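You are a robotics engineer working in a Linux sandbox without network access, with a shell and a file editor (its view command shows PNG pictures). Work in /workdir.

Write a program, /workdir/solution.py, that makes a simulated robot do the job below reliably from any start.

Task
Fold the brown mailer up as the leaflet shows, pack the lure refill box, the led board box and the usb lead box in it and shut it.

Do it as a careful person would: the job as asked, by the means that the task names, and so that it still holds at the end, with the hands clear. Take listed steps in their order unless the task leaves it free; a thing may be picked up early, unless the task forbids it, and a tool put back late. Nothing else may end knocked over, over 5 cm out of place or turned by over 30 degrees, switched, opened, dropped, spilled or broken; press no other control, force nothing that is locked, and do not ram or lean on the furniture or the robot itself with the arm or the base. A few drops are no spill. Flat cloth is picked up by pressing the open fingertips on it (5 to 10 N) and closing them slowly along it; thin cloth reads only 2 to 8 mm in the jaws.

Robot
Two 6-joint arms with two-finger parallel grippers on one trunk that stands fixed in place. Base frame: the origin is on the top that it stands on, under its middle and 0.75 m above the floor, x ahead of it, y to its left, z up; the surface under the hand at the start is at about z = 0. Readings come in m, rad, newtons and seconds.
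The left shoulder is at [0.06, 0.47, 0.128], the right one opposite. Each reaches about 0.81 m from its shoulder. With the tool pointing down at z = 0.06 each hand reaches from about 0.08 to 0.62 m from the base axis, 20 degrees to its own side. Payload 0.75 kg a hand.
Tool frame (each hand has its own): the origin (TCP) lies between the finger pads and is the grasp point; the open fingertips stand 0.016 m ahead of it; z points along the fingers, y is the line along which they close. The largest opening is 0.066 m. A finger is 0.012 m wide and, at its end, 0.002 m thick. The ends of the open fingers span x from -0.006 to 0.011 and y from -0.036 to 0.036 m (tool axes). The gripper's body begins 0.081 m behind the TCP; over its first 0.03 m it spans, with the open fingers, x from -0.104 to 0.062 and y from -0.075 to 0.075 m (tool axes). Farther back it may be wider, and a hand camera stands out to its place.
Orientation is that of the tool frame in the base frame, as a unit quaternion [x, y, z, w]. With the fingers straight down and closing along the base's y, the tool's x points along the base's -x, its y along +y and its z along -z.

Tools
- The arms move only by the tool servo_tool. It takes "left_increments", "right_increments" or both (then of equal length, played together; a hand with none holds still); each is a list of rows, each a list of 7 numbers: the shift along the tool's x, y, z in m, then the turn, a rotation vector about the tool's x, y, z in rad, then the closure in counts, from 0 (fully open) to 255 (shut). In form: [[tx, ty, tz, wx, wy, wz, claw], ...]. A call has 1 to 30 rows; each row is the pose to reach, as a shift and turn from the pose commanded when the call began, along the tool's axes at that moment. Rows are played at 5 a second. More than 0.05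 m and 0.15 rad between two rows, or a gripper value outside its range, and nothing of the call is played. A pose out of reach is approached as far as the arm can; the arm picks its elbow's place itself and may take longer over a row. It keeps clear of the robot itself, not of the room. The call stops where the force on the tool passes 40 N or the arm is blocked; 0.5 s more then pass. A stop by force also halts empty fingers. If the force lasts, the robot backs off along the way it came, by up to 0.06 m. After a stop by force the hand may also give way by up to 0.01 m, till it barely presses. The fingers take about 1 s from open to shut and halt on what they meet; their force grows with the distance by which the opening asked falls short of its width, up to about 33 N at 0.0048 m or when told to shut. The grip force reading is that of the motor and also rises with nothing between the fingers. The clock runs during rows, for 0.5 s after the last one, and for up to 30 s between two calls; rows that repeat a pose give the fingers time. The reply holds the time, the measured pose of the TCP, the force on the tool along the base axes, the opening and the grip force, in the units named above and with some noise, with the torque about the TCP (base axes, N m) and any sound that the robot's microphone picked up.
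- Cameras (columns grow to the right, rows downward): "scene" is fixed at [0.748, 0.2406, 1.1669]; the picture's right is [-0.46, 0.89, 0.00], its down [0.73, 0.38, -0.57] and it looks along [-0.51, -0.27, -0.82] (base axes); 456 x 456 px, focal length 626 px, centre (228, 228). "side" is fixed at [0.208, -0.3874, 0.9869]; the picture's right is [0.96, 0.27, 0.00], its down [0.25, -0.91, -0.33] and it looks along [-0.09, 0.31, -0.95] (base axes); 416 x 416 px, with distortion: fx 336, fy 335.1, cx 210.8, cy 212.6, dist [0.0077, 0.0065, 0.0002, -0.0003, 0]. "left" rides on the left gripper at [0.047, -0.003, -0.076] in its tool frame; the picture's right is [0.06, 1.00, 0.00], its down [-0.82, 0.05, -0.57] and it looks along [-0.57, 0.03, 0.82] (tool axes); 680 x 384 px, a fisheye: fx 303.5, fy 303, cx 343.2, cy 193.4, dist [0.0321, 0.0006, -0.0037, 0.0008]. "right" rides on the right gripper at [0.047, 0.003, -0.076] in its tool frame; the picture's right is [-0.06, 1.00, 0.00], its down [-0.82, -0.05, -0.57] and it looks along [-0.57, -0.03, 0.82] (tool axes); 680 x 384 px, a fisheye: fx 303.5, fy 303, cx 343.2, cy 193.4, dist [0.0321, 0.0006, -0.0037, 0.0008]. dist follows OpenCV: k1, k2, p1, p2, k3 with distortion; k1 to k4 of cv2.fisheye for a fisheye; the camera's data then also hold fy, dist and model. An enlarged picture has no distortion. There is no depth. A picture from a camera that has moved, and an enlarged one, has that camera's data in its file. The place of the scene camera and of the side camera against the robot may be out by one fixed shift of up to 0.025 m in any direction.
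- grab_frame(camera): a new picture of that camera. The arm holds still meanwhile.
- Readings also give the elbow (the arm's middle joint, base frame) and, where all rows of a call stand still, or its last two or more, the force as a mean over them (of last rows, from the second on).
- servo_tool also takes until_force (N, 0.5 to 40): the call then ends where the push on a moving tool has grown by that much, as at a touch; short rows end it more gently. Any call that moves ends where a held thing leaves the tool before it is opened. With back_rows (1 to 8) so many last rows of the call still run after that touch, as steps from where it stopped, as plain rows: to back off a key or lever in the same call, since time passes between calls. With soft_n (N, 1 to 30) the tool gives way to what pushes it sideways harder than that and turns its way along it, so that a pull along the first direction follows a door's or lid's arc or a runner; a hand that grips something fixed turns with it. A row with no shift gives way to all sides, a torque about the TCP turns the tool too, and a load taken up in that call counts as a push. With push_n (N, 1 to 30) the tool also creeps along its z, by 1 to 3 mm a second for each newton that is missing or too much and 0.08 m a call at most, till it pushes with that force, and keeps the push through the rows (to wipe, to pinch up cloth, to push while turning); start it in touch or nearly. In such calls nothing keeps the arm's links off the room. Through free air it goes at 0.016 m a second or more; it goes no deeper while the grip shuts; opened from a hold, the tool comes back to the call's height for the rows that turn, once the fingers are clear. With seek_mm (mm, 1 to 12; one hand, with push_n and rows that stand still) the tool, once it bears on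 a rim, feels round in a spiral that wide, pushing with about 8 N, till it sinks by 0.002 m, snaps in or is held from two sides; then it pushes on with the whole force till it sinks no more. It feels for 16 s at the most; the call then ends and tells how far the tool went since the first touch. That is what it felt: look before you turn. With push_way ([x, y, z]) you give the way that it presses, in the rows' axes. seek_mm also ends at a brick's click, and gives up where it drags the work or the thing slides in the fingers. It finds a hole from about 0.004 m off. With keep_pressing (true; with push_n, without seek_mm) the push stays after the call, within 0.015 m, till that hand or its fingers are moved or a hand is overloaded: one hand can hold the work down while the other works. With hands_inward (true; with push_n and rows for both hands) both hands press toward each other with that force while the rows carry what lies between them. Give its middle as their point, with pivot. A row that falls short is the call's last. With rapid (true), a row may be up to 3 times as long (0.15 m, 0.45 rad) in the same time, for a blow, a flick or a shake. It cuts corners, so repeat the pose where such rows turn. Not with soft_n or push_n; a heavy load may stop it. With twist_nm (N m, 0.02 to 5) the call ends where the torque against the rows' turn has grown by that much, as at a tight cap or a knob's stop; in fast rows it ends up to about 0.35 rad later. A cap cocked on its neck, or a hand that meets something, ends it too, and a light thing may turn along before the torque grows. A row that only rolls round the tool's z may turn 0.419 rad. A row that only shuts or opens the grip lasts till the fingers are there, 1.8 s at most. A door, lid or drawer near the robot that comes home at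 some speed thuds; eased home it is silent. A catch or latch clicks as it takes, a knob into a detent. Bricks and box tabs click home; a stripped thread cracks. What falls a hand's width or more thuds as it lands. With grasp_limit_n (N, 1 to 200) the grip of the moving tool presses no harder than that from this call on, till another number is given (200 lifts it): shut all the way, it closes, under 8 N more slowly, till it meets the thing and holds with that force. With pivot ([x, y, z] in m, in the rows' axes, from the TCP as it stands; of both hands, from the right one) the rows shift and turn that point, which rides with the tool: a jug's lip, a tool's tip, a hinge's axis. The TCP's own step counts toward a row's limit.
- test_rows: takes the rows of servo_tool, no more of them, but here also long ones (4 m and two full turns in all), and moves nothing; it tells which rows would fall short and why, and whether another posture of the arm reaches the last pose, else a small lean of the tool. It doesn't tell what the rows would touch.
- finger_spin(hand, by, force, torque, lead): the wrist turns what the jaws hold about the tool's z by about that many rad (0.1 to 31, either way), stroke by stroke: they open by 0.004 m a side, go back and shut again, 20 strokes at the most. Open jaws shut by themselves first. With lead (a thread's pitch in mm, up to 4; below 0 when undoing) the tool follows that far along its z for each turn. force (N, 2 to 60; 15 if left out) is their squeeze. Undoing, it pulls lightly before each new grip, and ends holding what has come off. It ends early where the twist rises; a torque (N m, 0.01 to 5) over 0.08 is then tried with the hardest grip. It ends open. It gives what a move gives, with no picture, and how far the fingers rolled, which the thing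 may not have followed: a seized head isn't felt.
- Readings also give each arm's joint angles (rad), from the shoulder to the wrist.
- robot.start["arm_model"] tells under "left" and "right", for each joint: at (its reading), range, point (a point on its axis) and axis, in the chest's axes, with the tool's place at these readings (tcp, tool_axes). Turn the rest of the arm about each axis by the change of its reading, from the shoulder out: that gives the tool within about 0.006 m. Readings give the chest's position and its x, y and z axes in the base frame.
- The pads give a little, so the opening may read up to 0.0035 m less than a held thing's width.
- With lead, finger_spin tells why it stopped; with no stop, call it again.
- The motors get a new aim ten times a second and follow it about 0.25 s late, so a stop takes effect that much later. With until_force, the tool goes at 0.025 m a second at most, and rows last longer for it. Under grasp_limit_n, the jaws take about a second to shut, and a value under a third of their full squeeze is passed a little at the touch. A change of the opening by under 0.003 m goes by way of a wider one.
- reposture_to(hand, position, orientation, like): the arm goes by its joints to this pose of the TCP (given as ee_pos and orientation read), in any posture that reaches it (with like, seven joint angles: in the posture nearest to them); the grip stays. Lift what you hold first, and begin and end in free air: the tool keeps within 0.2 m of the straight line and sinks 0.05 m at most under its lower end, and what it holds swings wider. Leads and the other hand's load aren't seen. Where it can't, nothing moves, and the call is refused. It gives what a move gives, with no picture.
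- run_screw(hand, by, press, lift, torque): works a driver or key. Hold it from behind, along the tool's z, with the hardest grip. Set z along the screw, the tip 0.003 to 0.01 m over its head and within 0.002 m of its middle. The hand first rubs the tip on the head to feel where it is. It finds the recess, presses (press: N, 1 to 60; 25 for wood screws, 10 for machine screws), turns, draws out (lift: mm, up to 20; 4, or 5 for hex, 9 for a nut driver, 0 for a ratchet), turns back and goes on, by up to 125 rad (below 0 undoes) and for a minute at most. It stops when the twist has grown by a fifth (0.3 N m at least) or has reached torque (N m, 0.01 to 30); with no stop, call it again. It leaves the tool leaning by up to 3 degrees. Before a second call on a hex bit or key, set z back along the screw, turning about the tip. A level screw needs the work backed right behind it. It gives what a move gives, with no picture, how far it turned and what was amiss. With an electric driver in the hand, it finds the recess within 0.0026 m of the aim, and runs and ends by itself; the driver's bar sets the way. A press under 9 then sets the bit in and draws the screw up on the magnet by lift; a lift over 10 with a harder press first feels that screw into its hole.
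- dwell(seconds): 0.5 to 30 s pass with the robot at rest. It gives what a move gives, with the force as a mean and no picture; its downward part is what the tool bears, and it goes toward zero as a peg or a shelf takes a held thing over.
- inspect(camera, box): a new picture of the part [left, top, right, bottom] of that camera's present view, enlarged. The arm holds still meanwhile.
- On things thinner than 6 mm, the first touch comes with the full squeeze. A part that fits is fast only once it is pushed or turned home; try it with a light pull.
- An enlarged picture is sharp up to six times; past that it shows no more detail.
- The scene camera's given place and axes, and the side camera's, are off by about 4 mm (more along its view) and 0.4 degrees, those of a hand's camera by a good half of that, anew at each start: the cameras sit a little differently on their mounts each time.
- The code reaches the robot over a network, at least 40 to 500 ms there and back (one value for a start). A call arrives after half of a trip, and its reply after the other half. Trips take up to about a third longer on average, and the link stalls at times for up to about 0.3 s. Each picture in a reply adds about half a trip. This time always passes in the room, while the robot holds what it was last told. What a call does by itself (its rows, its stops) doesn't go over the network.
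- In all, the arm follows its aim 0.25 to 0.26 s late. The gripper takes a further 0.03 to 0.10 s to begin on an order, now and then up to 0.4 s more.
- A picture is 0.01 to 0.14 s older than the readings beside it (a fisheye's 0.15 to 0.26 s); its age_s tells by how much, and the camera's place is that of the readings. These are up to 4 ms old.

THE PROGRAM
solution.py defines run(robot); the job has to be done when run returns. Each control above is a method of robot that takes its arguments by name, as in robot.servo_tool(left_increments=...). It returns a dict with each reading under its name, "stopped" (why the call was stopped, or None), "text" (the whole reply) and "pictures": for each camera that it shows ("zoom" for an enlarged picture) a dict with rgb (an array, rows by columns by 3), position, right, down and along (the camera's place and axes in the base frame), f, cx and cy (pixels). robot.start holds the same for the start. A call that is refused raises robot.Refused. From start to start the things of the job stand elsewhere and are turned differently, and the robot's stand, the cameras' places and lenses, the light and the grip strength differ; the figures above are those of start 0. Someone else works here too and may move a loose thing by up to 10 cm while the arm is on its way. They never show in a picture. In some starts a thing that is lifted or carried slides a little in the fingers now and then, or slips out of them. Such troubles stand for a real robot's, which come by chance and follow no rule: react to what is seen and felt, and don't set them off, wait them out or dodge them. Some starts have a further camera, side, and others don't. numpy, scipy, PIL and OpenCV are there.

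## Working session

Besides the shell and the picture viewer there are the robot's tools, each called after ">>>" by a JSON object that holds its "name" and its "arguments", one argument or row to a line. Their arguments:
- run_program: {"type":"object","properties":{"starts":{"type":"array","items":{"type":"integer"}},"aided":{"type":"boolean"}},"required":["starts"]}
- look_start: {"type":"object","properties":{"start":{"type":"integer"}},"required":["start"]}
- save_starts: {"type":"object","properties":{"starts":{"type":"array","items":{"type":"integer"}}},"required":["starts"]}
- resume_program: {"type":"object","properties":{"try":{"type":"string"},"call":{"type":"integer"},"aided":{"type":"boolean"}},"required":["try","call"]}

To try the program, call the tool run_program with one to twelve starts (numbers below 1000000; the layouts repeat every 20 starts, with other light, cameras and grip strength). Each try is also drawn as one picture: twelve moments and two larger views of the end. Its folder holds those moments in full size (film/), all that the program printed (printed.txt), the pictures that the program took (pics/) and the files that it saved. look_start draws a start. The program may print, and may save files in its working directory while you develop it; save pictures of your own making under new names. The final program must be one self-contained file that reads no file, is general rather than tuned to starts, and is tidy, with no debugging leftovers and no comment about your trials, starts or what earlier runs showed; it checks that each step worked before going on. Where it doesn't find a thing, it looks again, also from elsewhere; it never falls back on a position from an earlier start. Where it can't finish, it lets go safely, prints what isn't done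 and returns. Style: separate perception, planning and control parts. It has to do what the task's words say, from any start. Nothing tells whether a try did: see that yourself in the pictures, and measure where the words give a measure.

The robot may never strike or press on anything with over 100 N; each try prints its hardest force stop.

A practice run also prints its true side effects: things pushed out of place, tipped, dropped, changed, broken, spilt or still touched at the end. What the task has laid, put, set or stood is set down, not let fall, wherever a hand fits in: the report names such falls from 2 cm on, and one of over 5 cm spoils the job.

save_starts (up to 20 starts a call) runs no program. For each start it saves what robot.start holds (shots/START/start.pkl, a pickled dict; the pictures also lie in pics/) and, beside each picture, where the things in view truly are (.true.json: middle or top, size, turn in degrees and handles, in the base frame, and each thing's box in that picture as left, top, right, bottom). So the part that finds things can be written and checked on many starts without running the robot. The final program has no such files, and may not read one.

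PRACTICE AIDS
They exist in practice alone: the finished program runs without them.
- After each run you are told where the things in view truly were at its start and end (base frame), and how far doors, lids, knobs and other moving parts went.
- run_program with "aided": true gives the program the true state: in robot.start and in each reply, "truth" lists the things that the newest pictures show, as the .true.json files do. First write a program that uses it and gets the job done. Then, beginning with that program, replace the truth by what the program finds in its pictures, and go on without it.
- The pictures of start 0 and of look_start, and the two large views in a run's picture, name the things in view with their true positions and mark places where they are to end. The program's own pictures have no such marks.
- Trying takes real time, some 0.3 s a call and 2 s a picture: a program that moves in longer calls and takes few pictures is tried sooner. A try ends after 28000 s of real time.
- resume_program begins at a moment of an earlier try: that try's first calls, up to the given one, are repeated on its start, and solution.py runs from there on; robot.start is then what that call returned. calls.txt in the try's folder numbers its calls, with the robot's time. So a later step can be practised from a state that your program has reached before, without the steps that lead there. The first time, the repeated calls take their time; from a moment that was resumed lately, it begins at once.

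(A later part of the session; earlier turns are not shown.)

```bash
cd /workdir; cat src/e_strokes.py
```

```text
# ---- Strokes: what a hand does to the mailer, laid out in the mailer's own frame ----

class Shape:
    """The mailer folded in some way, in its own frame."""

    def __init__(self, folds):
        self.folds = folds
        self.frames = Mailer(np.eye(4), folds).frames()

    def degrees(self, name):
        return float(np.degrees(self.folds[name]))

    def but(self, changes):
        """The same with some creases at other angles, given in degrees."""
        return Shape({**self.folds, **{name: rad(angle) for name, angle in changes.items()}})

    def toward(self, changes, count):
        """The shapes on the way from this one to those changes."""
        return [self.but({name: (1 - share) * self.degrees(name) + share * angle for name, angle in changes.items()})
                for share in np.linspace(0, 1, count)]

    def at(self, name, reach, along, depth=0.0):
        """Points given from a panel's hinge: toward its end, along the hinge, and off its middle plane (inward)."""
        panel = PANELS[name]
        return apply(self.frames[name], panel.hinge + scaled(reach, panel.outward) + scaled(along, panel.axis) + scaled(depth, Z))

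    def way(self, name, direction):
        return self.frames[name][:3, :3] @ direction

    def cloud(self):
        """Points on the card and their panels; of what lies flat only a few, sunk out of the fingertips' way."""
        points = card_points(self.frames)
        raised = points[:, 2] > 6
        return (np.vstack([points[raised], points[~raised][::40] - 9 * Z]),
                np.append(CARD_PANELS[raised], CARD_PANELS[~raised][::40]))

    def behind(self, name, R, reach, along, opening=0.0, finger=0, gap=0.0):
        """Where a fingertip is when the finger just touches the panel's outer face there, with its end or flank."""
        normal, spot = self.way(name, Z), self.at(name, reach, along, -CARD / 2)
        rim = apply(self.frames[name], EDGES.point[EDGES.panel == NAMES.index(name)] - CARD / 2 * Z)
        local = ((rim - spot[..., None, :]) @ R + finger_end(opening, finger)[..., None, :]).astype(np.float32)
        depth = tip_extent(R, normal)
        for normals, offsets in list(zip(PIECE_NORMALS, piece_offsets(opening)))[:len(FINGERS):2]:
            slope = (normal @ R @ normals.T).astype(np.float32).T[..., None] + 1e-9
            passes = (offsets.astype(np.float32)[:, None, None] - np.moveaxis(local @ normals.T.astype(np.float32), -1, 0)) / slope
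            enters, leaves = np.where(slope < 0, passes, -np.inf).max(0), np.where(slope > 0, passes, np.inf).min(0)
            depth = np.maximum(depth, np.where(enters < leaves, leaves, 0).max(-1))
        return spot - scaled(depth + gap, normal)


Phase = namedtuple("Phase", "leg shape opening force squeeze touching")


class Strokes:
    """Many ways to do one thing: the phases are common to all, the tool's poses differ."""

    MARGINS = vec(*[2] * len(FINGERS), *[8] * len(PALM))

    def __init__(self, touches, ways, costs, grip=(200, 200), wait=0):
        """grip limits the jaws' force as they take hold, and afterward; wait is how many seconds the crease is held."""
        self.touches, self.ways, self.costs = np.array([name in touches for name in NAMES]), ways, costs
        self.grip, self.wait = grip, wait
        self.phases, self.poses, self.verdicts = [], [], {}

    def add(self, leg, shape, R, point, opening, finger=0, force=NO_FORCE, squeeze=0.0, touching=True):
        """A phase with the end of one finger's pad (finger -1 or 1, 0 for between both) at the point."""
        self.poses.append(stack_poses(R, point - (R @ finger_end(opening, finger)[..., None])[..., 0]))
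        self.phases.append(Phase(leg, shape, opening, force, squeeze, touching))

    def tools(self):
        return np.stack(self.poses, 1)

    def openings(self):
        return vec(*(phase.opening for phase in self.phases))

    def above_table(self):
        lows = np.min([hand_lows(tools, phase.opening) for tools, phase in zip(self.poses, self.phases)], 0)
        return (lows[:, :len(FINGERS)].min(1) > -2.5) & (lows[:, len(FINGERS):].min(1) > 8)

    def clears(self, index, cloud=None):
        """Whether the hand keeps off all card but what its fingers are to touch."""
        for tool, phase in list(zip(self.tools[index], self.phases))[::-1]:
            points, panels = cloud or phase.shape.cloud
            gaps = hand_distances(tool, phase.opening, points)
            if phase.touching:
                gaps[:len(FINGERS), self.touches[panels]] = np.inf
            if (gaps.min(1) < self.MARGINS).any():
                return False
        return True

    def sound(self, index):
        if index not in self.verdicts:
            self.verdicts[index] = self.above_table[index] and self.clears(index)
        return self.verdicts[index]

    def swept(self, count=None):
        """The card in all shapes that it takes during the first so many phases."""
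        clouds = [shape.cloud for shape in {id(phase.shape): phase.shape for phase in self.phases[:count]}.values()]
        points, panels = (np.concatenate(part) for part in zip(*clouds))
        kept = np.unique(np.round(points / 7) @ vec(1, 1e3, 1e6), return_index=True)[1]
        return points[kept], panels[kept]

    def shape_after(self, leg):
        return [phase.shape for phase in self.phases if phase.leg == leg][-1]

    def keys(self, index, place, *legs):
        return [Key(place @ tool, phase.opening, place[:3, :3] @ phase.force, phase.squeeze)
                for tool, phase in zip(self.tools[index], self.phases) if phase.leg in legs]


def combinations(**options):
    """All combinations of the options, as a record array."""
    return np.rec.fromarrays([grid.ravel() for grid in np.meshgrid(*options.values())], names=list(options))


def finger_end(opening, finger):
    return vec(TIP_X, 0, TIP) + scaled(finger * opening / 2, Y)


def leaning(outward, out, aside, flip):
    """Tools that close along `outward` and lean that way by `out` and along the crease by `aside` degrees."""
    out, aside = rad(out), rad(aside)
    up = scaled(np.cos(aside), scaled(np.cos(out), Z) + scaled(np.sin(out), outward)) + scaled(np.sin(aside), np.cross(outward, Z))
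    closing = scaled(flip, scaled(np.cos(out), outward) - scaled(np.sin(out), Z))
    return np.stack([np.cross(up, closing), closing, -up], -1)


def pointing(azimuth, lean, roll):
    """Tools whose hand leans toward the azimuth; all in degrees."""
    return spin(2, rad(azimuth)) @ spin(1, rad(lean)) @ spin(2, rad(roll)) @ np.diag([-1.0, 1, -1])


def tip_extent(R, direction):
    """How far the shut fingers' end stands out from its middle in a direction."""
    return np.abs(direction @ R) @ vec(6, 2.3, 0)


def settled(degrees):
    """About where a crease comes to rest after being folded so far."""
    return max(0.62 * degrees - 8, 0)


def stand_on(strokes, shape, R, anvil, opening, height, press):
    """The phases in which the inner fingertip comes straight down on the card from a height."""
    inner = -strokes.ways.flip
    strokes.add("hover", shape, R, anvil + height * Z, opening, inner)
    strokes.add("near", shape, R, anvil + 4 * Z, opening, inner)
    strokes.add("set", shape, R, anvil, opening, inner, press / 5)
    strokes.add("set", shape, R, anvil, opening, inner, press)


def feel_for_edge(strokes, shape, outward, R, anvil, opening, press):
    """The same for flat card: the outer fingertip slides over the table till it shoves the card's edge along."""
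    ways = strokes.ways
    steep, edge = leaning(outward, 9, ways.aside, ways.flip), anvil + opening * outward - CARD * Z
    for leg, beyond, height, force in (("hover", 12, 16, 0), ("near", 12, 4, 0), ("set", 12, 0, 3), ("set", 4, 0, 3), ("set", -3, 0, 3)):
        strokes.add(leg, shape, steep, edge + beyond * outward + height * Z, opening, ways.flip, -force * Z)
    strokes.add("set", shape, R, anvil, opening, -ways.flip, press / 3)
    strokes.add("set", shape, R, anvil, opening, -ways.flip, press)


def on_card(panel, ways, reach):
    """Where a fingertip stands on the flat card, so far from a panel's hinge."""
    return panel.hinge + scaled(ways.along, panel.axis) + reach * panel.outward + scaled(CARD / 2 + 6 * np.abs(np.sin(rad(ways.aside))), Z)


def scissors(shape, name, places, lean, grip):
    """One fingertip stands on a panel's crease while the other grips its end; then the hand rolls over.

    A flat panel is taken gently, and gripped harder once the hand's weight is on the inner finger; the hand drags
    the card a little, so that the table's friction keeps it against the outer finger.
    A panel that already stands steeply slides up the finger as the jaws shut, till it is pinched.
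    """
    panel, start, press = PANELS[name], shape.degrees(name), -15 * Z
    touches = [name, panel.parent] + [("inner", name[1])] * (name[0] == "top")
    length = panel.length + sum(PANELS[more].length for more in touches[2:])
    flat, steep = start < 6, start > 32
    seat = length - OPEN if flat and length > 60 else max(length * np.cos(rad(start)) - 59.5, -0.8)
    after = shape.but({name: settled(lean + (78 if steep else start))})

    def span(lead):
        return max(length * (np.cos(rad(lead)) - 0.15 * np.sin(rad(lead)) * (not flat)) - seat, 2)

    def add(leg, angle, drag=0.0):
        lead = start + (90 - start) * steep * angle / lean
        turned, rolled = shape.but({name: lead + angle}), turn(panel.axis * rad(angle)) @ R
        point = anvil + 2.3 * np.sin(rad(angle)) * Z
        strokes.add(leg, turned, rolled, point, span(lead), inner, press - drag * flat * panel.outward, 12)
        return turned, rolled, point, span(lead)

    ways = combinations(along=places, aside=(-32, -16, 0, 16, 32), flip=(-1, 1))
    strokes = Strokes(touches, ways, np.abs(ways.aside) / 40, grip=(6.5 if flat else grip, grip))
    R, inner = leaning(panel.outward, 2.0 * flat, ways.aside, ways.flip), -ways.flip
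    anvil = on_card(panel, ways, seat - 6 * flat)
    if flat:
        feel_for_edge(strokes, shape, panel.outward, R, anvil, span(0), press)
        for angle, drag in [(0, 0)] * 4 + [(2, 3), (4, 6)]:
            add("grip", angle, drag)
        for angle in (4, 4, 8, 12, 17):
            add("fold", angle, 6)
    else:
        stand_on(strokes, shape, R, anvil, min(span(start) + 22, 65), 14 + length * np.sin(rad(start)), press)
        add("grip", 0)
        add("fold", lean / 3)
    add("fold", lean * 2 / 3)
    turned, R, point, opening = add("fold", lean)
    strokes.add("open", turned, R, point, opening, inner, press / 3)
    strokes.add("open", turned, R, point, OPEN, inner, press / 3)
    strokes.add("leave", after, R, point + 3 * Z, OPEN, inner)
    strokes.add("leave", after, R, point + 10 * Z - (50 if steep else 25) * R[..., 2], OPEN, inner)
    return strokes


def cracks(shape, name, places, angle):
    """Like a nutcracker: one fingertip stands well inside a raised wall, the other presses the wall down toward it."""
    panel, start, press, lean = PANELS[name], shape.degrees(name), -15 * Z, 32
    inside = min(58 - panel.length * np.cos(rad(start)), 44)
    ways = combinations(along=places, aside=(-32, -16, 0, 16, 32), flip=(-1, 1))
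    strokes = Strokes([name, panel.parent], ways, np.abs(ways.aside) / 40, wait=10)
    after = shape.but({name: settled(angle) + 2})

    def span(wall, hand):
        wall, between = rad(wall), rad(wall - hand)
        at_tip = (inside * np.sin(wall) + CARD / 2) / np.sin(between)
        at_end = inside * np.cos(rad(hand)) + panel.length * (np.cos(between) - 0.14 * np.sin(between))
        return min(max(at_tip, at_end), 65)

    def add(leg, shape, hand, opening, **more):
        strokes.add(leg, shape, leaning(panel.outward, -hand, ways.aside, ways.flip), anvil, opening, -ways.flip, **more)

    anvil = on_card(panel, ways, -inside)
    stand_on(strokes, shape, leaning(panel.outward, 0, ways.aside, ways.flip), anvil, 65, 77, press)
    for wall, hand in ((max(start, 85), lean / 2), (100, lean), (125, lean), (angle, lean)):
        add("fold", shape.but({name: wall}), hand, span(wall, hand), force=press, squeeze=3.0 * (wall > 100))
    add("open", shape.but({name: 125}), lean, span(125, lean), force=press / 2)
    add("open", after, lean, 65, force=press / 4)
    add("leave", after, 10, 65, force=press / 8)
    anvil = anvil + 75 * Z
    add("leave", after, 10, 65)
    return strokes


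def pinches(shape, name, places, way, back, asides=range(-45, 46, 15), pull=0.0):
    """Pinch a panel's end and lead it through a row of shapes, and then through those in which it springs back."""
    panel = PANELS[name]
    reach, wide = panel.length - 20, 26.0
    ways = combinations(along=places, aside=asides, flip=(-1, 1))
    strokes = Strokes([name], ways, np.abs(ways.aside) / 60)
    held = leaning(panel.outward, 90, ways.aside, ways.flip)
    R, spot = way[0].way(name, held), shape.at(name, reach, ways.along)
    strokes.add("hover", shape, R, spot - scaled(18 + 26 / np.cos(rad(ways.aside)), R[..., 2]), wide, touching=False)
    strokes.add("near", shape, R, spot, wide)
    for leg, shapes in (("grip", way[:1]), ("fold", way[1:]), ("back", back)):
        for led in shapes:
            R, spot = led.way(name, held), led.at(name, reach, ways.along)
            strokes.add(leg, led, R, spot, CARD, force=pull * (leg == "fold") * led.way(panel.parent, panel.outward), squeeze=9)
    strokes.add("open", led, R, spot, wide + 10)
    strokes.add("leave", led, R, spot - 45 * R[..., 2], wide + 10)
    return strokes


def pushes(shape, crease, angle, name, reach, places, leans, wait=0):
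    """Fold a crease to an angle by pushing on the named panel from behind with the shut fingers."""
    start, hinge = shape.degrees(crease), shape.way(crease, PANELS[crease].axis)
    way, after = shape.toward({crease: angle}, 7), shape.but({crease: max(settled(angle), start)})
    ways = combinations(azimuth=range(0, 360, 15), lean=leans, roll=range(0, 360, 45), follow=(0, 0.25, 0.5), along=places)

    def turned(pushed):
        follow = Rotation.from_rotvec(scaled(ways.follow * rad(pushed.degrees(crease) - start), hinge)).as_matrix()
        return follow @ pointing(ways.azimuth, ways.lean, ways.roll)

    fingers = [turned(pushed)[..., 2] for pushed in way]
    facing = np.array([z @ pushed.way(name, Z) for z, pushed in zip(fingers, way)])
    apt = (facing.min(0) > -0.3) & (np.max(fingers, 0)[:, 2] < -0.2)
    ways, facing = ways[apt], facing[:, apt]
    strokes = Strokes([name], ways, ways.lean / 200 + ways.follow / 4 + 0.5 * ramp(facing[[0, -1]], 0.3, -0.3).sum(0), wait=wait)

    def add(leg, pushed, gap=0.0, back=0.0):
        R = turned(pushed)
        strokes.add(leg, pushed, R, pushed.behind(name, R, reach, ways.along, gap=gap) - back * R[..., 2], 0, touching=not gap)

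    add("hover", shape, 9, 35)
    add("near", shape, 9)
    for pushed in way[1:]:
        add("fold", pushed)
    for pushed in way[-2::-1]:
        if pushed.folds[crease] > after.folds[crease]:
            add("back", pushed)
    add("back", after, 12)
    add("leave", after, 14, 35)
    return strokes


def rolls(shape, s):
    """Raise a side wall and roll its inner wall in: one finger pushes the inner wall round, the other backs the outer."""
    outer, top, inner, ears = ("outer", s), ("top", s), ("inner", s), [("front ear", s), ("back ear", s)]
    start, bent = shape.degrees(outer), shape.degrees(top) + shape.degrees(inner)
    ways = combinations(along=(-24, -12, 0, 12, 24), aside=(-30, -20, -10, 0, 10, 20, 30), flip=(-1, 1))
    strokes = Strokes([outer, top, inner, *ears], ways, np.abs(ways.aside) / 50 + np.abs(ways.along) / 100)

    def add(leg, raised, rolled, lean, reach, opening=None, gap=0.0, back=0.0):
        strip = np.interp(rolled, (bent, max(bent + 1, 98)), (shape.degrees(top), 90))
        now = shape.but({outer: raised, top: strip, inner: rolled - strip, **dict.fromkeys(ears if raised > 80 else (), 90)})
        R = leaning(s * X, lean, ways.aside, ways.flip)
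        tip, outward = now.behind(inner, R, reach, ways.along, gap=gap), now.way(inner, s * X)
        tip += scaled(np.maximum(tip_extent(R, Z) + 3 - tip[:, 2], 0) / max(outward[2], 0.3), outward)
        if opening is None:
            opening = min((OUTER_X + 2.5 - np.median(s * tip[:, 0])) / np.cos(rad(lean)), OPEN)
        strokes.add(leg, now, R, tip - back * R[..., 2], opening, -ways.flip, touching=not gap)
        return now, R

    first = np.interp(start + bent, (35, 70), (47, 36))
    add("hover", start, bent, 45, first, 0, gap=4, back=30)
    add("near", start, bent, 45, first, 0, gap=4)
    for raised, give, opening in zip(np.linspace(start, 90, 6)[1:], (12, 18, 20, 20, 22), (0, 0, 15, 40, 60)):
        add("fold", raised, bent + give, 48 - raised / 12, 40 - raised / 5, opening)
    add("fold", 90, min(bent + 44, 95), 35, 22)
    add("fold", 90, 104, 26, 26)
    add("finish", 90, 125, 16, 36)
    add("finish", 90, 145, 6, 42)
    done, R = add("finish", 90, 165, 0, 44)
    done = done.but({top: 90, inner: 90})
    middle = done.at(outer, 21, ways.along, (TOP_X - INNER_X) / -2)
    strokes.add("finish", done, R, middle, 10, squeeze=10)
    strokes.add("open", done, R, middle, 30)
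    strokes.add("leave", done, R, middle + 60 * Z, 30)
    return strokes


def presses(shape, xs, ys, push=16.0, leans=(0, 16, 32, 46), turns=range(0, 360, 45)):
    """Hold the mailer by pressing the shut fingers on card that lies flat."""
    ways = combinations(x=xs, y=ys, azimuth=range(0, 360, 30), lean=leans, roll=turns)
    ways = ways[(ways.lean > 0) | (ways.azimuth == 0)]
    strokes = Strokes([], ways, ways.lean / 80)
    R = pointing(ways.azimuth, ways.lean, ways.roll)
    tip = np.column_stack([ways.x, ways.y, CARD + tip_extent(R, Z)])
    strokes.add("hover", shape, R, tip + 12 * Z - 25 * R[..., 2], 0)
    strokes.add("near", shape, R, tip + 5 * Z, 0)
    strokes.add("set", shape, R, tip, 0, force=-push / 5 * Z)
    strokes.add("grip", shape, R, tip, 0, force=-push * Z)
    strokes.add("leave", shape, R, tip + 5 * Z, 0)
    strokes.add("leave", shape, R, tip + 12 * Z - 25 * R[..., 2], 0)
    return strokes


# ---- Which arm plays which stroke, and where the mailer has to stand for it ----

class Choice(namedtuple("Choice", "cost side strokes index joints")):
    def keys(self, place, *legs):
        return self.strokes.keys(self.index, place, *legs)


Plan = namedtuple("Plan", "cost work hold")


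def comfort(q):
    """The cost of playing each row of postures; infinite where the arm cannot."""
    room = joint_room(q).min(-1)
    smooth = np.abs(np.diff(q, axis=-2)).max((-1, -2), initial=0) < 1.3
    cramped = ramp(q[..., 2].max(-1), 2.2, 2.6)
    return np.where((room > 0) & smooth, 2 * ramp(room, 0.45, 0) ** 2 + ramp(q[..., 4].min(-1), 0.8, 0.2) + 1.5 * cramped, np.inf)


class Step:
    """The strokes that would do one step, and the holds of which the other hand has to take one."""

    def __init__(self, strokes, holds=None):
        self.strokes, self.holds = strokes, holds
        self.held = len(list(itertools.takewhile(lambda phase: phase.leg != "finish", strokes.phases)))
        self.swept = strokes.swept()
        first = strokes.phases[0].shape.frames
        moves = [any(np.abs(phase.shape.frames[name] - first[name]).max() > 0.01 for phase in strokes.phases) for name in NAMES]
        self.moving = self.swept[0][np.array(moves)[self.swept[1]] & (self.swept[0][:, 2] > 0)]
        self.hold_clears = functools.cache(lambda index: holds.above_table[index] and holds.clears(index, self.swept))

    @staticmethod
    def playable(strokes, chain, place):
        indices = np.flatnonzero(strokes.above_table)
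        q = chain.joints(place @ strokes.tools[indices])
        costs = comfort(q) + strokes.costs[indices]
        for i in np.argsort(costs)[:np.isfinite(costs).sum()]:
            yield Choice(costs[i], chain.side, strokes, indices[i], q[i])

    def room_left(self, room, places):
        """How far the moving card stays from the fixed things, and the fingertips from the table's rim."""
        tips = self.strokes.tools[0] @ vec(0, 0, TIP, 1)
        spots = np.vstack([PANELS["floor"].outline, tips[tips[:, 2] < 12, :2]])
        return np.minimum(room.card_gap(places, self.moving), room.support(places, spots) + 20)

    def choose(self, chains, room, place, margin=0):
        """The best stroke and arm for it with the mailer at this place, and a hold that keeps out of its way."""
        def free(choice):
            return room.arm_gap(chains[choice.side], choice.joints, choice.strokes.openings, coarse=True).min() > 10 + margin

        if self.room_left(room, place[None])[0] < -3:
            return None
        options = heapq.merge(*(self.playable(self.strokes, chain, place) for chain in chains.values()), key=lambda c: c.cost)
        grips, best = {}, None
        for work in itertools.islice((c for c in options if self.strokes.sound(c.index) and free(c)), 10):
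            if self.holds is None:
                return Plan(work.cost, work, None)
            if best and work.cost > best.work.cost + 0.3:
                break
            other = OTHER[work.side]
            if other not in grips:
                grips[other] = (c for c in self.playable(self.holds, chains[other], place) if self.hold_clears(c.index) and free(c))
            grips[other], holds = itertools.tee(grips[other])
            body = Body(chains[work.side], work.joints[:self.held], self.strokes.openings[:self.held])
            for hold in itertools.islice(holds, 120):
                if best and work.cost + hold.cost > best.cost:
                    break
                if body.gaps(Body(chains[other], hold.joints[2:3], self.holds.openings[2:3])).min() > 26 + margin:
                    best = Plan(work.cost + hold.cost, work, hold)
        return best

    def promise(self, chains, places):
        """For many places at once, about what the step would cost there if only the arms' reach counted."""
        def least(strokes, good, phases):
            if strokes is None:
                return dict.fromkeys(chains, 0)
            order = np.random.default_rng(0).permutation(np.flatnonzero(strokes.above_table))
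            picked = list(itertools.islice(filter(good, order), 30))
            tools = strokes.tools[picked][:, phases]
            return {side: np.concatenate([
                (comfort(chain.joints(part[:, None, None] @ tools)[..., None, :]).max(-1) + strokes.costs[picked]).min(-1, initial=np.inf)
                for part in np.array_split(places, len(places) // 200 + 1)]) for side, chain in chains.items()}

        last = max(i for i, phase in enumerate(self.strokes.phases) if phase.leg in ("fold", "finish", "set"))
        works, holds = least(self.strokes, self.strokes.sound, [1, (1 + last) // 2, last]), least(self.holds, self.hold_clears, [2])
        return np.minimum(*(works[side] + holds[OTHER[side]] for side in chains))
```

```bash
cd /workdir; cat src/f_control.py src/h_job.py
```

```text
# ======================================================================================
# Control
# ======================================================================================

class Trouble(Exception):
    """A step did not go as it should."""


Row = namedtuple("Row", "q opening force squeeze", defaults=(NO_FORCE, 0.0))


class Servo:
    """One soft arm: turns wanted joint angles into commands that allow for sag, friction and a push."""

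    FRICTION = vec(4, 14, 8.5, 4, 4.5, 4.5) * 1e-3
    STIFFNESS = vec(100, 265, 227, 30, 37, 20) * 1e3
    SAG = vec(0, 42, 28, 40, 30, 0) * 1e-6

    def __init__(self, side, reading):
        self.side, self.chain = side, Chain(side)
        self.read(reading)
        self.command = pose(np.diag([-1.0, 1, -1]), self.read_pose[:3, 3])
        self.bias, self.slack, self.friction = np.zeros(6), np.zeros(6), self.FRICTION.copy()
        self.aim, self.grip, self.push, self.squeeze = self.read_q, OPEN, NO_FORCE, 0.0
        self.asked = OPEN

    def read(self, reading):
        side = self.side
        self.read_pose = pose(Rotation.from_quat(reading[side + "_orientation"]).as_matrix(),
                              1000 * np.array(reading[side + "_ee_pos"]))
        self.read_q = self.joints_for(self.read_pose)
        self.opening = 1000 * reading[side + "_opening"]
        self.force = np.array(reading.get(side + "_mean force", reading[side + "_force"]))

    def joints_for(self, read_pose):
        return solve_joints(inverse(self.chain.nominal) @ read_pose)

    @property
    def q(self):
        return self.read_q + self.chain.zeros

    @property
    def tool(self):
        return self.chain.tool(self.q)

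    @property
    def wanted(self):
        """The true joint angles that the last row asked for."""
        return self.aim + self.chain.zeros

    def droop(self, q, force=NO_FORCE):
        """How far the command must lead the joints to carry the hand, and how far to push with this force."""
        T, elbow, wrist, hinges = links(q)
        origins = np.array([0 * elbow, 0 * elbow, elbow, wrist, wrist, wrist])
        weight = np.cross(hinges, apply(T, -120 * Z) - origins)[:, 2]
        return self.SAG * weight + self.bias, np.cross(hinges, apply(T, TIP * Z) - origins) @ force / self.STIFFNESS

    def commands(self, rows):
        """The rows with the pose to command for each; rows are repeated where one step would be too long.

        A joint's friction opposes its motion or, while it stands, any change of the push.
        """
        out, before, pushed, last = [], self.aim if self.push.any() else self.read_q, self.push, self.command
        for row in rows:
            q = row.q - self.chain.zeros
            sag, strain = self.droop(q, row.force)
            self.slack = np.clip(self.slack + (q - before + 0.4 * self.droop(q, row.force - pushed)[1]) / 0.0015, -1, 1)
            T = self.chain.nominal @ links(q + sag + strain + self.friction * self.slack)[0]
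            step = difference(last, T)
            count = int(max(np.linalg.norm(step[:3]) / 47, np.linalg.norm(step[3:]) / 0.143)) + 1
            out += [(row, nudged(last, step * (i + 1) / count)) for i in range(count)]
            before, pushed, last = q, row.force, T
        return out

    def closure(self, row):
        """The gripper's count for a row. Small changes are left out, as the jaws would open to make them."""
        asked = float(np.clip(row.opening - row.squeeze, 0, OPEN))
        if abs(asked - self.asked) > 3.5 or asked in (0, OPEN):
            self.asked = asked
        return 255 * (1 - self.asked / OPEN)

    def lead(self):
        return wrap(self.joints_for(self.command) - self.read_q) - self.droop(self.read_q)[0]

    def learn(self, q_before):
        """After a move through free air, bring sag and friction nearer to what the joints did."""
        miss = (self.lead() - self.friction * self.slack) * (np.abs(self.slack) > 0.99)
        miss = np.clip(miss, -0.01, 0.01) * (np.abs(self.read_q - q_before) > 0.002)
        self.bias += 0.35 * miss
        self.friction = np.clip(self.friction + 0.2 * miss * self.slack, 0.5 * self.FRICTION, 1.6 * self.FRICTION)
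        self.take_up_slack()

    def take_up_slack(self):
        self.slack = np.clip(self.lead() / self.friction, -1, 1)


class Driver:
    """Plays paths on the robot and keeps its latest readings."""

    def __init__(self, robot):
        self.robot = robot
        self.arms = {side: Servo(side, robot.start) for side in SHOULDERS}
        self.heard = ""

    def note(self, reply):
        for arm in self.arms.values():
            arm.read(reply)
        return reply

    def play(self, side, rows, free=False, **options):
        """Play the rows; tells whether the arm got through all of them."""
        arm = self.arms[side]
        commands = arm.commands(rows)
        for part in np.array_split(np.arange(len(commands)), -(-len(commands) // 30)):
            (chunk, poses), q_before = zip(*(commands[i] for i in part)), arm.read_q
            steps = [inverse(arm.command) @ T for T in poses]
            increments = [[*(T[:3, 3] / 1000).tolist(), *rotvec(T).tolist(), arm.closure(row)] for T, row in zip(steps, chunk)]
            reply = self.note(self.robot.servo_tool(**{side + "_increments": increments}, **options))
            self.heard += reply["text"]
            arm.command, arm.aim = poses[-1], chunk[-1].q - arm.chain.zeros
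            arm.grip, arm.push, arm.squeeze = chunk[-1][1:]
            if reply["stopped"] or "out of reach" in reply["text"]:
                for halted in self.arms.values() if reply["stopped"] else [arm]:
                    halted.command, halted.aim, halted.push = halted.read_pose, halted.read_q, NO_FORCE
                    halted.take_up_slack()
                return False
        if free:
            arm.learn(q_before)
        return True

    def swing(self, side, waypoints, opening, squeeze=0.0):
        """Move through free air, straight in joint space from waypoint to waypoint."""
        arm = self.arms[side]
        path = joint_path([arm.wanted, *waypoints], 40, 0.13)
        rows = [Row(q, now, NO_FORCE, squeeze) for q, now in zip(path, openings_along(path, arm.grip, opening))]
        return self.play(side, rows[1:], free=True)

    def follow(self, side, keys, stride=12.0, hold=0, **options):
        """Move the tool in straight lines through the keys."""
        arm = self.arms[side]
        keys = dense([Key(arm.chain.tool(arm.wanted), arm.grip, arm.push, arm.squeeze), *keys], stride, 0.1)[1:]
        rows = [Row(arm.chain.joints(key.tool), *key[1:]) for key in keys]
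        return self.play(side, rows + rows[-1:] * hold, **options)


# ======================================================================================
# The job
# ======================================================================================

COMFORTABLE = 2.0


class Job(Bench):
    """Plans each move, plays it, and looks whether it worked."""

    def prepare(self, moves):
        """One of the moves and a plan for it; where all are awkward or impossible, the mailer is slid first."""
        for slid in range(6):
            best, steps = None, []
            for move in moves:
                steps.append(move.step(self.shape))
                plan = steps[-1].choose(self.chains, self.room, self.mailer.place)
                if plan and plan.cost < COMFORTABLE + 0.5 * slid:
                    return move, plan
                if plan and (best is None or plan.cost < best[1].cost):
                    best = move, plan
            if slid == 5:
                break
            slides = Slides(self.shape, self.mailer.place, self.chains, self.room)
            way = next(filter(None, (slides.toward(step, best[1].cost - 0.4 if best else np.inf) for step in steps)), None)
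            if way is None:
                break
            self.slide(*way)
        if best is None:
            raise Trouble(f"the arms cannot get at the mailer to {' '.join(map(str, moves[0].name))}")
        return best

    def hover(self, *choices):
        """Bring the hands to where their strokes begin and look; tells whether the mailer is still as planned for."""
        planned = self.mailer
        goals = {choice.side: (choice.joints[0], choice.strokes.openings[0]) for choice in choices}
        self.park(*(SHOULDERS.keys() - goals.keys()))
        if not self.travel(goals, (25,)):
            self.park(*goals)
            if not self.travel(goals):
                self.observe()
                return False
        if not self.glance(goals) and not self.glance([*goals, *self.fixed]):
            self.observe()
            if planned.offset(self.mailer) > 12 or not self.travel(goals):
                return False
        return planned.offset(self.mailer) < 12

    def play(self, choice, *legs, stride=9.0, **options):
        keys = choice.keys(self.mailer.place, *legs)
        return not keys or self.driver.follow(choice.side, keys, stride, **options)

    def take(self, choice):
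        """From hovering to the first touch and the grip."""
        return (self.play(choice, "hover", "near", hold=1) and self.play(choice, "set")
                and self.play(choice, "grip", hold=1, grasp_limit_n=choice.strokes.grip[0]))

    def let_go(self, choice):
        self.play(choice, "back", "open", "leave")

    def slide(self, grip, places):
        """Take hold of the mailer and slide it through the places."""
        if not self.hover(grip):
            return
        arm = self.arms[grip.side]
        if self.take(grip) and (arm.push.any() or 0.3 < arm.opening < 8):
            keys = [grip.keys(pose(p=Z) @ place, "grip")[0] for place in places]
            self.driver.follow(grip.side, keys, 16)
            reached = places[np.argmin([np.abs(difference(key.tool, arm.tool)) @ vec(1, 1, 1, 100, 100, 100) for key in keys])]
            self.mailer = self.mailer.moved(reached)
            self.seen = self.seen.moved(blend(reached, places[0], 0.4 * arm.push.any()))
        self.let_go(grip)
        self.check([grip.side], "front")

    def check(self, sides, crease):
        if not self.glance([*sides, "scene"], crease):
            self.observe(crease)

    def stroke(self, work, hold):
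        """Play a stroke, with the other hand holding the mailer if need be; tells whether nothing stopped it."""
        strokes = work.strokes
        if not ((hold is None or self.take(hold)) and self.take(work) and self.play(work, "fold", hold=2, grasp_limit_n=strokes.grip[1])):
            return False
        if work.keys(self.mailer.place, "finish"):
            self.let_go(hold)
            self.mailer, hold = Mailer(self.mailer.place, strokes.shape_after("fold").folds), self.park(hold.side)
            if not self.play(work, "finish", stride=6, hold=4):
                return False
        if strokes.wait:
            self.robot.dwell(seconds=strokes.wait)
        self.let_go(work)
        if hold:
            self.let_go(hold)
        return True

    def carry_out(self, moves):
        """Make one of the moves and measure what came of it; gives the move."""
        for _ in range(4):
            move, (_, work, hold) = self.prepare(moves)
            choices = [work] if hold is None else [hold, work]
            if not self.hover(*choices):
                continue
            if not self.stroke(work, hold):
                for choice in choices[::-1]:
                    self.back_off(choice.side, min(self.arms[choice.side].opening + 10, OPEN))
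            self.mailer = Mailer(self.mailer.place, work.strokes.shape_after("leave").folds)
            self.check([choice.side for choice in choices], move.crease)
            return move
        raise Trouble("the hands cannot get to the mailer")

    def work_off(self, due):
        """Make moves till none is due."""
        tries = Counter()
        while moves := due(self.shape, tries):
            if tries[moves[0].name] >= 9:
                raise Trouble(f"it does not work to {' '.join(map(str, moves[0].name))}")
            tries[self.carry_out(moves).name] += 1
```

```bash
cd /workdir; cat src/g_bench.py exp.py harness.py
```

```text
RAISED = vec(0, -0.6, 1.6, 0, 2.05, 0)
CREDIBLE = 0.7


class Bench:
    """Moves the arms about safely and looks at things; holds what is known of the scene.

    mailer is the mailer as it should be now, and seen as it was last measured.
    """

    def __init__(self, robot):
        self.robot, self.driver = robot, Driver(robot)
        self.arms = self.driver.arms
        self.calibration, self.room, self.mailer, self.seen = Calibration(), None, None, None
        self.firsts = {name: View(picture, name, self.arms[name].read_q if name in SHOULDERS else None)
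                       for name, picture in robot.start["pictures"].items()}
        self.fixed = [name for name in self.firsts if name not in SHOULDERS]
        self.first_hands = [arm.tool[:3, 3] for arm in self.arms.values()]
        self.rng = np.random.default_rng(1)

    @property
    def chains(self):
        return {side: arm.chain for side, arm in self.arms.items()}

    @property
    def shape(self):
        return Shape(self.mailer.folds)

    @property
    def card(self):
        return card_points(self.mailer.frames())

    # ---- Travelling ----

    def surroundings(self, side, other_at=None):
        other = self.arms[OTHER[side]]
        q, opening = other_at or (other.q, other.opening)
        return Surroundings(self.arms[side].chain, self.room, self.card, Body(other.chain, q[None], opening))

    def routes(self, goals, order, clearance):
        """Waypoints for the arms if they go to their goals (posture and opening) in this order, or None."""
        ways = {}
        for side in order:
            arm, (goal, opening) = self.arms[side], goals[side]
            around = self.surroundings(side, goals[OTHER[side]] if ways else None)
            ways[side] = around.route(arm.wanted, goal, (arm.grip, opening), clearance)
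            if ways[side] is None:
                return None
        return ways

    def travel(self, goals, clearances=(25, 8)):
        """Bring one arm or both to their goals; tells whether there was a way."""
        options = itertools.product(clearances, itertools.permutations(goals))
        ways = next(filter(None, (self.routes(goals, order, clearance) for clearance, order in options)), None)
        for side, waypoints in (ways or {}).items():
            if not self.driver.swing(side, waypoints, goals[side][1]):
                self.back_off(side)
                return False
        return ways is not None

    def back_off(self, side, opening=None):
        """Draw a hand back along its fingers and a little up."""
        arm = self.arms[side]
        tool, opening = arm.tool, arm.opening if opening is None else opening
        drawn = nudged(tool, vec(*(10 * Z - 45 * tool[:3, 2]), 0, 0, 0))
        self.driver.follow(side, [Key(tool, opening), Key(drawn if joint_room(arm.chain.joints(drawn)) > -0.1 else tool, opening)])

    def parked(self, side):
        """The arm drawn up high, out of the scene camera's way and with its own camera toward the mailer."""
        chain, middle = self.arms[side].chain, self.mailer.place[:3, 3]
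        way, swerves = middle - SHOULDERS[side], vec(0, -0.5, 0.5, -1, 1)
        q = RAISED + np.outer(np.clip(np.arctan2(way[1], way[0]) + swerves, -2.1, 2.1), np.eye(6)[0])
        way = middle - chain.tool(q)[:, :3, 3]
        q[:, 5] = wrap(q[:, 0] - np.arctan2(way[:, 1], way[:, 0]))
        eye = self.calibration.camera(self.firsts["scene"])[:3, 3]
        balls = np.concatenate([chain.spheres(q), (chain.tool(q) @ vec((0, 0, -40, 1), (0, 0, -120, 1)).T)[:, :3].swapaxes(1, 2)], 1) - eye
        misses = np.linalg.norm(np.cross(balls[:, :, None], unit(self.card[::25] - eye)), axis=-1)
        return q[np.argmin(np.mean(misses.min(1) < 75, 1) + 0.06 * np.abs(swerves))]

    def is_parked(self, side):
        arm = self.arms[side]
        return np.abs(arm.wanted - self.parked(side)).max() < 0.3 and arm.grip == OPEN

    def park(self, *sides):
        for _ in range(3):
            goals = {side: (self.parked(side), OPEN) for side in sides if not self.is_parked(side)}
            if not goals or self.travel(goals):
                return
            for side in goals:
                self.back_off(side)
        raise Trouble("an arm finds no way out")

    # ---- Looking ----

    def pixels(self, source, points):
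        """Where the points would now lie in a camera's whole picture, and that picture's size."""
        whole = self.firsts[source]
        camera = whole.pose
        if source in SHOULDERS:
            camera = self.arms[source].tool @ inverse(Chain(source).tool(whole.read_q)) @ whole.read_pose
        return whole.project(points, camera), vec(*whole.size)

    def shoot(self, source, points=None):
        """A view from a camera; enlarged round the points, if any are given and they leave room for that."""
        pixels, size = self.pixels(source, np.zeros((1, 3)) if points is None else points)
        low, high = pixels.min(0), pixels.max(0)
        half = max(0.56 * (high - low).max(), 40)
        if points is None or half > 0.55 * size.min():
            picture = self.robot.grab_frame(camera=source)["pictures"][source]
        else:
            half = min(half, size.min() / 2)
            middle = np.clip((low + high) / 2, half, size - half)
            box = [int(v) for v in (*(middle - half), *(middle + half))]
            picture = self.robot.inspect(camera=source, box=box)["pictures"]["zoom"]
        view = View(picture, source, self.arms[source].read_q if source in SHOULDERS else None)
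        view.pose = self.calibration.camera(view)
        view.hide_robot([(arm.chain, arm.q, arm.opening) for arm in self.arms.values()], source)
        return view

    def glance(self, sources, *creases):
        """Measure the mailer with these cameras as the arms stand; tells whether it and the creases were made out."""
        sight = measure([self.shoot(source, self.card) for source in sources], self.mailer, self.seen)
        if sight.share < CREDIBLE or sight.doubtful(creases):
            return False
        self.mailer = self.seen = sight.mailer
        return True

    def observe(self, *creases):
        """Measure the mailer with the arms out of the way, and from elsewhere till the creases are certain."""
        self.park(*SHOULDERS)
        views = [self.shoot(source, self.card) for source in ("scene", *SHOULDERS)]
        for attempt in range(5):
            sight = measure(views, self.mailer, self.seen)
            if sight.share < CREDIBLE:
                found = relocate(views, self.mailer)
                sight = max(sight, measure(views, found, self.seen.moved(found.place)), key=lambda sight: sight.share)
            if sight.share >= CREDIBLE:
                self.mailer = sight.mailer
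                if not sight.doubtful(creases) or attempt >= 2:
                    self.seen = self.mailer
                    return
            points = self.card[CARD_PANELS == NAMES.index((sight.doubtful(creases) or ["floor"])[0])]
            views.append(self.peer(points, [view.pose[:3, 3] for view in views], self.card))
        raise Trouble("the mailer cannot be made out")

    def peer(self, points, eyes, framed):
        """A hand camera's view of the points, from a free place that shows them and is far from the eyes used so far."""
        options = []
        for side, chain in self.chains.items():
            q = viewpoints(chain, points.mean(0), (260, 380), (0, 60), 300, self.rng)[:25]
            for posture in q[self.surroundings(side).gaps(q, OPEN) > 50] if len(q) else ():
                eye = apply(chain.tool(posture), CAMERA_AT)
                shown = np.mean(first_hit(self.mailer.frames(), eye, points)[1] > 0.98)
                options.append((shown * min(cdist([eye], eyes).min(), 250), side, posture))
        for _, side, posture in sorted(options, key=lambda option: -option[0])[:4]:
            if self.travel({side: (posture, OPEN)}, (25,)):
                view = self.shoot(side, framed)
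                self.park(side)
                return view
        raise Trouble("no hand can get a better look")

    # ---- Getting to know the scene ----

    def survey(self):
        """Draw the arms up, find blank, board and leaflet, and calibrate arms and cameras against the blank."""
        for side, arm in self.arms.items():
            self.driver.swing(side, [np.append(arm.q[0], RAISED[1:])], OPEN)
        for _ in range(3):
            views = [self.shoot(source) for source in self.fixed]
            self.mailer = self.seen = Mailer(self.search(views, find_blank, "the mailer's blank"))
            for side in SHOULDERS:
                self.driver.swing(side, [self.parked(side)], OPEN)
                views.append(self.shoot(side))
            self.furnish(views)
            if self.calibrate():
                for view in views:
                    view.pose = self.calibration.camera(view)
                return self.furnish(views)
        raise Trouble("the cameras cannot be calibrated against the blank")

    def search(self, views, finder, what):
        """The place of a thing; while the views don't show it, the raised hands look round and add more."""
        for waist, side in [*itertools.product((0, 0.9, -0.9, 1.9, -1.9), SHOULDERS), (None, None)]:
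            found = finder(views)
            if found.score > (0.6 if side else 0.4):
                return found.place
            if side:
                inward = -np.sign(SHOULDERS[side][1])
                self.driver.swing(side, [np.append(np.clip(inward + waist, -2.15, 2.15), RAISED[1:])], OPEN)
                views.append(self.shoot(side))
        raise Trouble(f"{what} is not to be found")

    def furnish(self, views):
        board = self.search(views, functools.partial(find_board, blank=self.mailer), "the board")
        leaflet = self.search(views, functools.partial(find_leaflet, blank=self.mailer), "the leaflet")
        self.room = Room(self.mailer.place, board, leaflet, self.first_hands)

    def calibrate(self):
        """Look at the flat blank from many postures; tells whether all went well and the blank lay still."""
        def use(view):
            self.calibration.sight(view, self.mailer)
            self.mailer = self.seen = self.calibration.solve(self.mailer)
            for name, arm in self.arms.items():
                arm.chain = Chain(name, self.calibration.errors[name])

        self.calibration = Calibration()
        for source in self.fixed:
            use(self.shoot(source, self.card))
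        for side, arm in self.arms.items():
            visited = []
            while self.calibration.count(side) < 7 and len(visited) < self.calibration.count(side) + 5:
                visited.append(self.fresh_viewpoint(side, visited))
                if self.travel({side: (visited[-1], OPEN)}, (25,)):
                    use(self.shoot(side))
            self.park(side)
        before = self.mailer
        return min(map(self.calibration.count, SHOULDERS)) == 7 and self.glance(self.fixed) and before.offset(self.mailer) < 5

    def fresh_viewpoint(self, side, visited):
        """A free posture that shows the blank and differs most from the visited ones."""
        chain, around = self.arms[side].chain, self.surroundings(side)
        targets = apply(self.mailer.place, self.rng.uniform((-70, -20, 0), (70, 110, 0), (3000, 3)))
        farthest = 300 if visited else 380
        q = viewpoints(chain, targets, (farthest - 110, farthest), (0, 55), len(targets), self.rng)
        scale = vec(3, 2, 2, 1.5, 1.5, 0.7)
        novelty = cdist(q * scale, np.array(visited) * scale).min(1) if visited else -np.abs(q - self.parked(side)).sum(1)
        for candidate in q[np.argsort(-np.minimum(novelty, 2.2) - 0.2 * self.rng.random(len(q)))]:
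            if around.gaps(candidate[None], OPEN)[0] > 55:
                return candidate
        raise Trouble(f"the {side} hand cannot get a look at the blank")
from harness import *
def notes(c): w=c.strokes.ways; return c.side[0].upper()+':'+','.join(f'{n[:3]}={w[n][c.index]:g}' for n in w.dtype.names)
def _gs(v):
    d=dict(v.__dict__); d['rgb']=d['rgb'].astype(np.uint8)
    for k in('light','brown','green'): d.pop(k,None)
    return d
def _ss(v,d):
    v.__dict__.update(d); v.rgb=v.rgb.astype(np.float32); s=cv2.GaussianBlur(v.rgb,(0,0),0.8)+8
    v.light=np.log(s.mean(2)); v.brown=np.log(s[...,0]/s[...,2]); v.green=np.log(s[...,1]/np.sqrt(s[...,0]*s[...,2]))
View.__getstate__=_gs; View.__setstate__=_ss
def _gr(r): d=dict(r.__dict__); d.pop('fields',None); return d
Room.__getstate__=_gr
_measure=dev.measure; LAST={}
def spy_measure(V,m,s0):
    s=_measure(V,m,s0); LAST.update(V=V,m=m,s0=s0,s=s); return s
dev.measure=spy_measure
def believed(m): return ' '.join(f'{short(tname(c))}={np.degrees(a):.0f}' for c,a in m.folds.items() if a)
class Dev(Job):
    loud={'fold','finish','grip'}; snaps=False
    def report(b,tag,m0,creases=()):
        tr=b.robot.truth; n=b.robot.n; s=LAST['s']
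        pickle.dump((LAST['V'],LAST['m'],LAST['s0'],s.mailer,dict(tr)),open(f'o{n}.pkl','wb'))
        bad=[f"{short(tname(c))}={np.degrees(s.mailer.folds[c]):.0f}/{tr[tname(c)]['now']:.0f}" for c in CREASES if tr.get(tname(c),{}).get('n',0)>n-len(LAST['V']) and abs(np.degrees(s.mailer.folds[c])-tr[tname(c)]['now'])>4]
        log(f'  [{n}] {tag} sh{s.share:.2f} mv',xyt(inverse(m0.place)@s.mailer.place),*(['BAD',*bad] if bad else []),*[f'{short(tname(c))}~{d:.0f}' for c,d in s.doubts.items() if d>12 or c in creases])
    def observe(b,*names):
        m=b.mailer
        try: Job.observe(b,*names)
        finally: b.report('seen',m,names)
    def glance(b,src,*names):
        m=b.mailer; s=Job.glance(b,src,*names); b.report('glance'+'' if s else 'NO',m,names); return s
    def prepare(b,moves):
        t=time.process_time(); mv,p=Job.prepare(b,moves)
        log(' plan',mv.name,round(p.cost,2),*[notes(c) for c in p[1:] if c],f'{time.process_time()-t:.0f}s'); return mv,p
    def slide(b,grip,places):
        log(' slide',notes(grip),xyt(places[0]),'->',xyt(places[-1]),len(places)); Job.slide(b,grip,places)
    def travel(b,goals,*a):
        r=Job.travel(b,goals,*a)
        if not r: log('  no travel',list(goals),a)
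        return r
    def play(b,c,*legs,**o):
        n=b.robot.n; r=Job.play(b,c,*legs,**o)
        if b.robot.n==n: return r
        if not r or set(legs)&b.loud: show(b,c.side,'+'.join(legs)+('' if r else ' STOPPED'))
        if {'fold','finish'}&set(legs) and b.snaps: b.snap()
        return r
    def snap(b,cam='scene'):
        v=b.shoot(cam,apply(b.mailer.place,[(x,y,z) for x in(-150,150) for y in(-80,80) for z in (0,120)])); cv2.imwrite(f'f{b.robot.n}.png',v.rgb[:,:,::-1].astype(np.uint8)); log('    snap',b.robot.n,b.robot.angles())
    def carry_out(b,moves):
        mv=Job.carry_out(b,moves); b.done=getattr(b,'done',[])+[mv.name]; mark(b,believed(b.mailer))
        if b.done.count(mv.name)>=b.patience.get(mv.name,b.patience.get(mv.name[0],4)): b.stuck=mv.name
        return mv
    patience={('lift','front'):6,'roll':2}; stuck=None
    def work_off(b,due):
        def d(shape,tries):
            m=due(shape,tries)
            if m and m[0].name==b.stuck: raise Trouble('dev: stuck')
            return m
        return Job.work_off(b,d)
    def search(b,views,finder,what):
        def f(V):
            t=time.process_time(); r=finder(V); log('  find',what,len(V),round(r.score,2),xyt(r.place),f'{time.process_time()-t:.0f}s'); return r
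        return Job.search(b,views,f,what)
    def key(b): return '/workdir/my/cal/%s.pkl'%'_'.join(f'{v:.0f}' for v in b.firsts['scene'].read_pose[:3,3])
    def store(b): pickle.dump((b.calibration,b.room,b.mailer,{s:(a.bias,a.friction) for s,a in b.arms.items()}),open(b.key(),'wb'))
    def survey(b):
        if not os.path.exists(b.key()): Job.survey(b); return b.store()
        for side,arm in b.arms.items(): b.driver.swing(side,[np.append(arm.q[0],RAISED[1:])],OPEN)
        b.calibration,b.room,b.mailer,S=pickle.load(open(b.key(),'rb')); b.seen=b.mailer
        for s,a in b.arms.items(): a.chain=Chain(s,b.calibration.errors[s]); a.bias,a.friction=S[s]
    def calibrate(b):
        r=Job.calibrate(b); log('  calibrated',r,xyt(b.mailer.place),[b.calibration.count(s) for s in b.calibration.errors]); return r
def resume(robot,run,n): return begin(robot,run,n,Dev)
def guarded(f):
    def run(robot):
        try: f(robot)
        except Exception: log(traceback.format_exc()[-1200:])
    return run
"""dev harness: from harness import *; b=begin(robot[,run,n]); mark(b,name)"""
import os
os.environ.setdefault('OMP_NUM_THREADS','1')
from dev import *
import dev,builtins,time,traceback
def log(*a):
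    with open('out.txt','a') as f: builtins.print(*a,file=f)
dev.print=log
def short(n): return ''.join(w[0] for w in n.split()).upper()
def self_heard(r): return {k:v for k,v in r.items() if 'sound' in k or 'hear' in k or 'micro' in k}
class Spy:
    def __init__(s,robot,n=0):
        s.robot=robot; s.start=robot.start; s.Refused=robot.Refused; s.n=n; s.truth={}; s.see(robot.start); s.t=robot.start.get('time',0); s.verbose=True
    def see(s,r):
        for t in s.truth.values(): t['old']=True
        for t in r.get('truth',[]): s.truth[t['name'].replace('brown mailer ','')]=dict(t,n=s.n)
    def __getattr__(s,name):
        def f(**k):
            s.n+=1; r=s.last=getattr(s.robot,name)(**k); s.see(r); s.t=r.get('time',s.t)
            if name in('servo_tool','dwell'):
                ex=[l for l in r['text'].split('\n') if not l.startswith(('time','left_','right_','chest','left joints','right joints','stops so far'))]
                if self_heard(r): log('   HEARD',s.n,self_heard(r))
                if ex: log('   TEXT',s.n,[e[:170] for e in ex])
            return r
        return f
    def angles(s):
        if 'brown mailer' not in s.truth: return ''
        m=s.truth['brown mailer']
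        return '| '+' '.join(f"{short(n)}={t['now']:.0f}{'?' if t.get('n',0)<s.n-3 else ''}" for n,t in sorted(s.truth.items()) if 'now' in t and abs(t['now'])>1.5)+f" | {[round(1000*c) for c in m['centre']]} {m['yaw']:.0f} t{m['tilt']}"
def mark(b,name):
    r=b.robot; b.robot=b.driver.robot=None
    os.makedirs('st',exist_ok=True); pickle.dump((b,r.truth),open(f'st/{r.n}.pkl','wb')); b.robot=b.driver.robot=r
    log(f'== {name} call {r.n} t={r.t:.0f} cpu={time.process_time():.0f}',r.angles())
def begin(robot,run=None,n=0,cls=None):
    r=Spy(robot,n)
    if run is None: return (cls or Bench)(r)
    b,tr=pickle.load(open(glob.glob(f'/workdir/runs/{run}*/st/{n}.pkl')[0],'rb')); r.truth={**tr,**r.truth}
    b.robot=b.driver.robot=r
    if cls: b.__class__=cls
    return b
def keep(b,v,name,m=None,k=1):
    cv2.imwrite(name+'.png',overlay(v,m,k) if m else v.rgb[:,:,::-1].astype(np.uint8)); pickle.dump((v,b.mailer,dict(b.robot.truth)),open(name+'.pkl','wb'))
def snap(b,name,cam='scene',at=(0,20,40),r=190):
    v=b.shoot(cam,apply(b.mailer.place,at),r); keep(b,v,name); return v
def show(b,side,tag='',finger=0):
    a=b.arms[side]; M=b.mailer.place; T=a.tool
    log(f'[{b.robot.n}] {tag} {side[0]} tip',apply(inverse(M)@T,(0,finger*a.opening/2,TIP)).round(1),'err',(M[:3,:3].T@(T[:3,3]-a.chain.tool(a.wanted)[:3,3])).round(1),'F',(M[:3,:3].T@a.force).round(0),'op',round(a.opening,1))
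def plan(b,strokes,holds=None):
    t=time.process_time(); strokes=list(strokes); holds=list(holds) if holds else None
    r=choose(strokes,holds,b.chains,b.room,b.mailer.place)
    if r is None: log('NO PLAN',[len(reachable(strokes,c,b.mailer.place)) for c in b.chains.values()],sum(bool(s.sound) for s in strokes)); raise Trouble('no plan')
    for c in r:
        if c: log('  plan',c.side,round(c.cost,2),c.stroke.notes,round(time.process_time()-t,1))
    return r
def stepwise(b,c,cuts,tag='',finger=0,stride=10.):
    keys=c.stroke.placed(b.mailer.place); b.travel(c.side,c.joints[0],keys[0].opening); i=1
    for j in list(cuts)+[len(keys)]:
        ok=b.driver.follow(c.side,keys[i:j],stride); show(b,c.side,f'{tag}{j-1}',finger); i=j
        if not ok: return False
    return True
LONG={'front':'front wall','back':'back wall','lid':'lid','tuck':'tuck flap','front ear':'front ear','back ear':'back ear','wing':'lid wing','outer':'outer wall','top':'wall top','inner':'inner wall'}
def tname(n): return LONG[n] if isinstance(n,str) else ('left ','right ')[n[1]>0]+LONG[n[0]]
def true_folds(b):
    for c in b.fixed: b.robot.grab_frame(camera=c)
    b.mailer=b.mailer.folded({n:rad(b.robot.truth[tname(n)]['now']) for n in CREASES if tname(n) in b.robot.truth}); log('  truth',b.robot.angles())
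```

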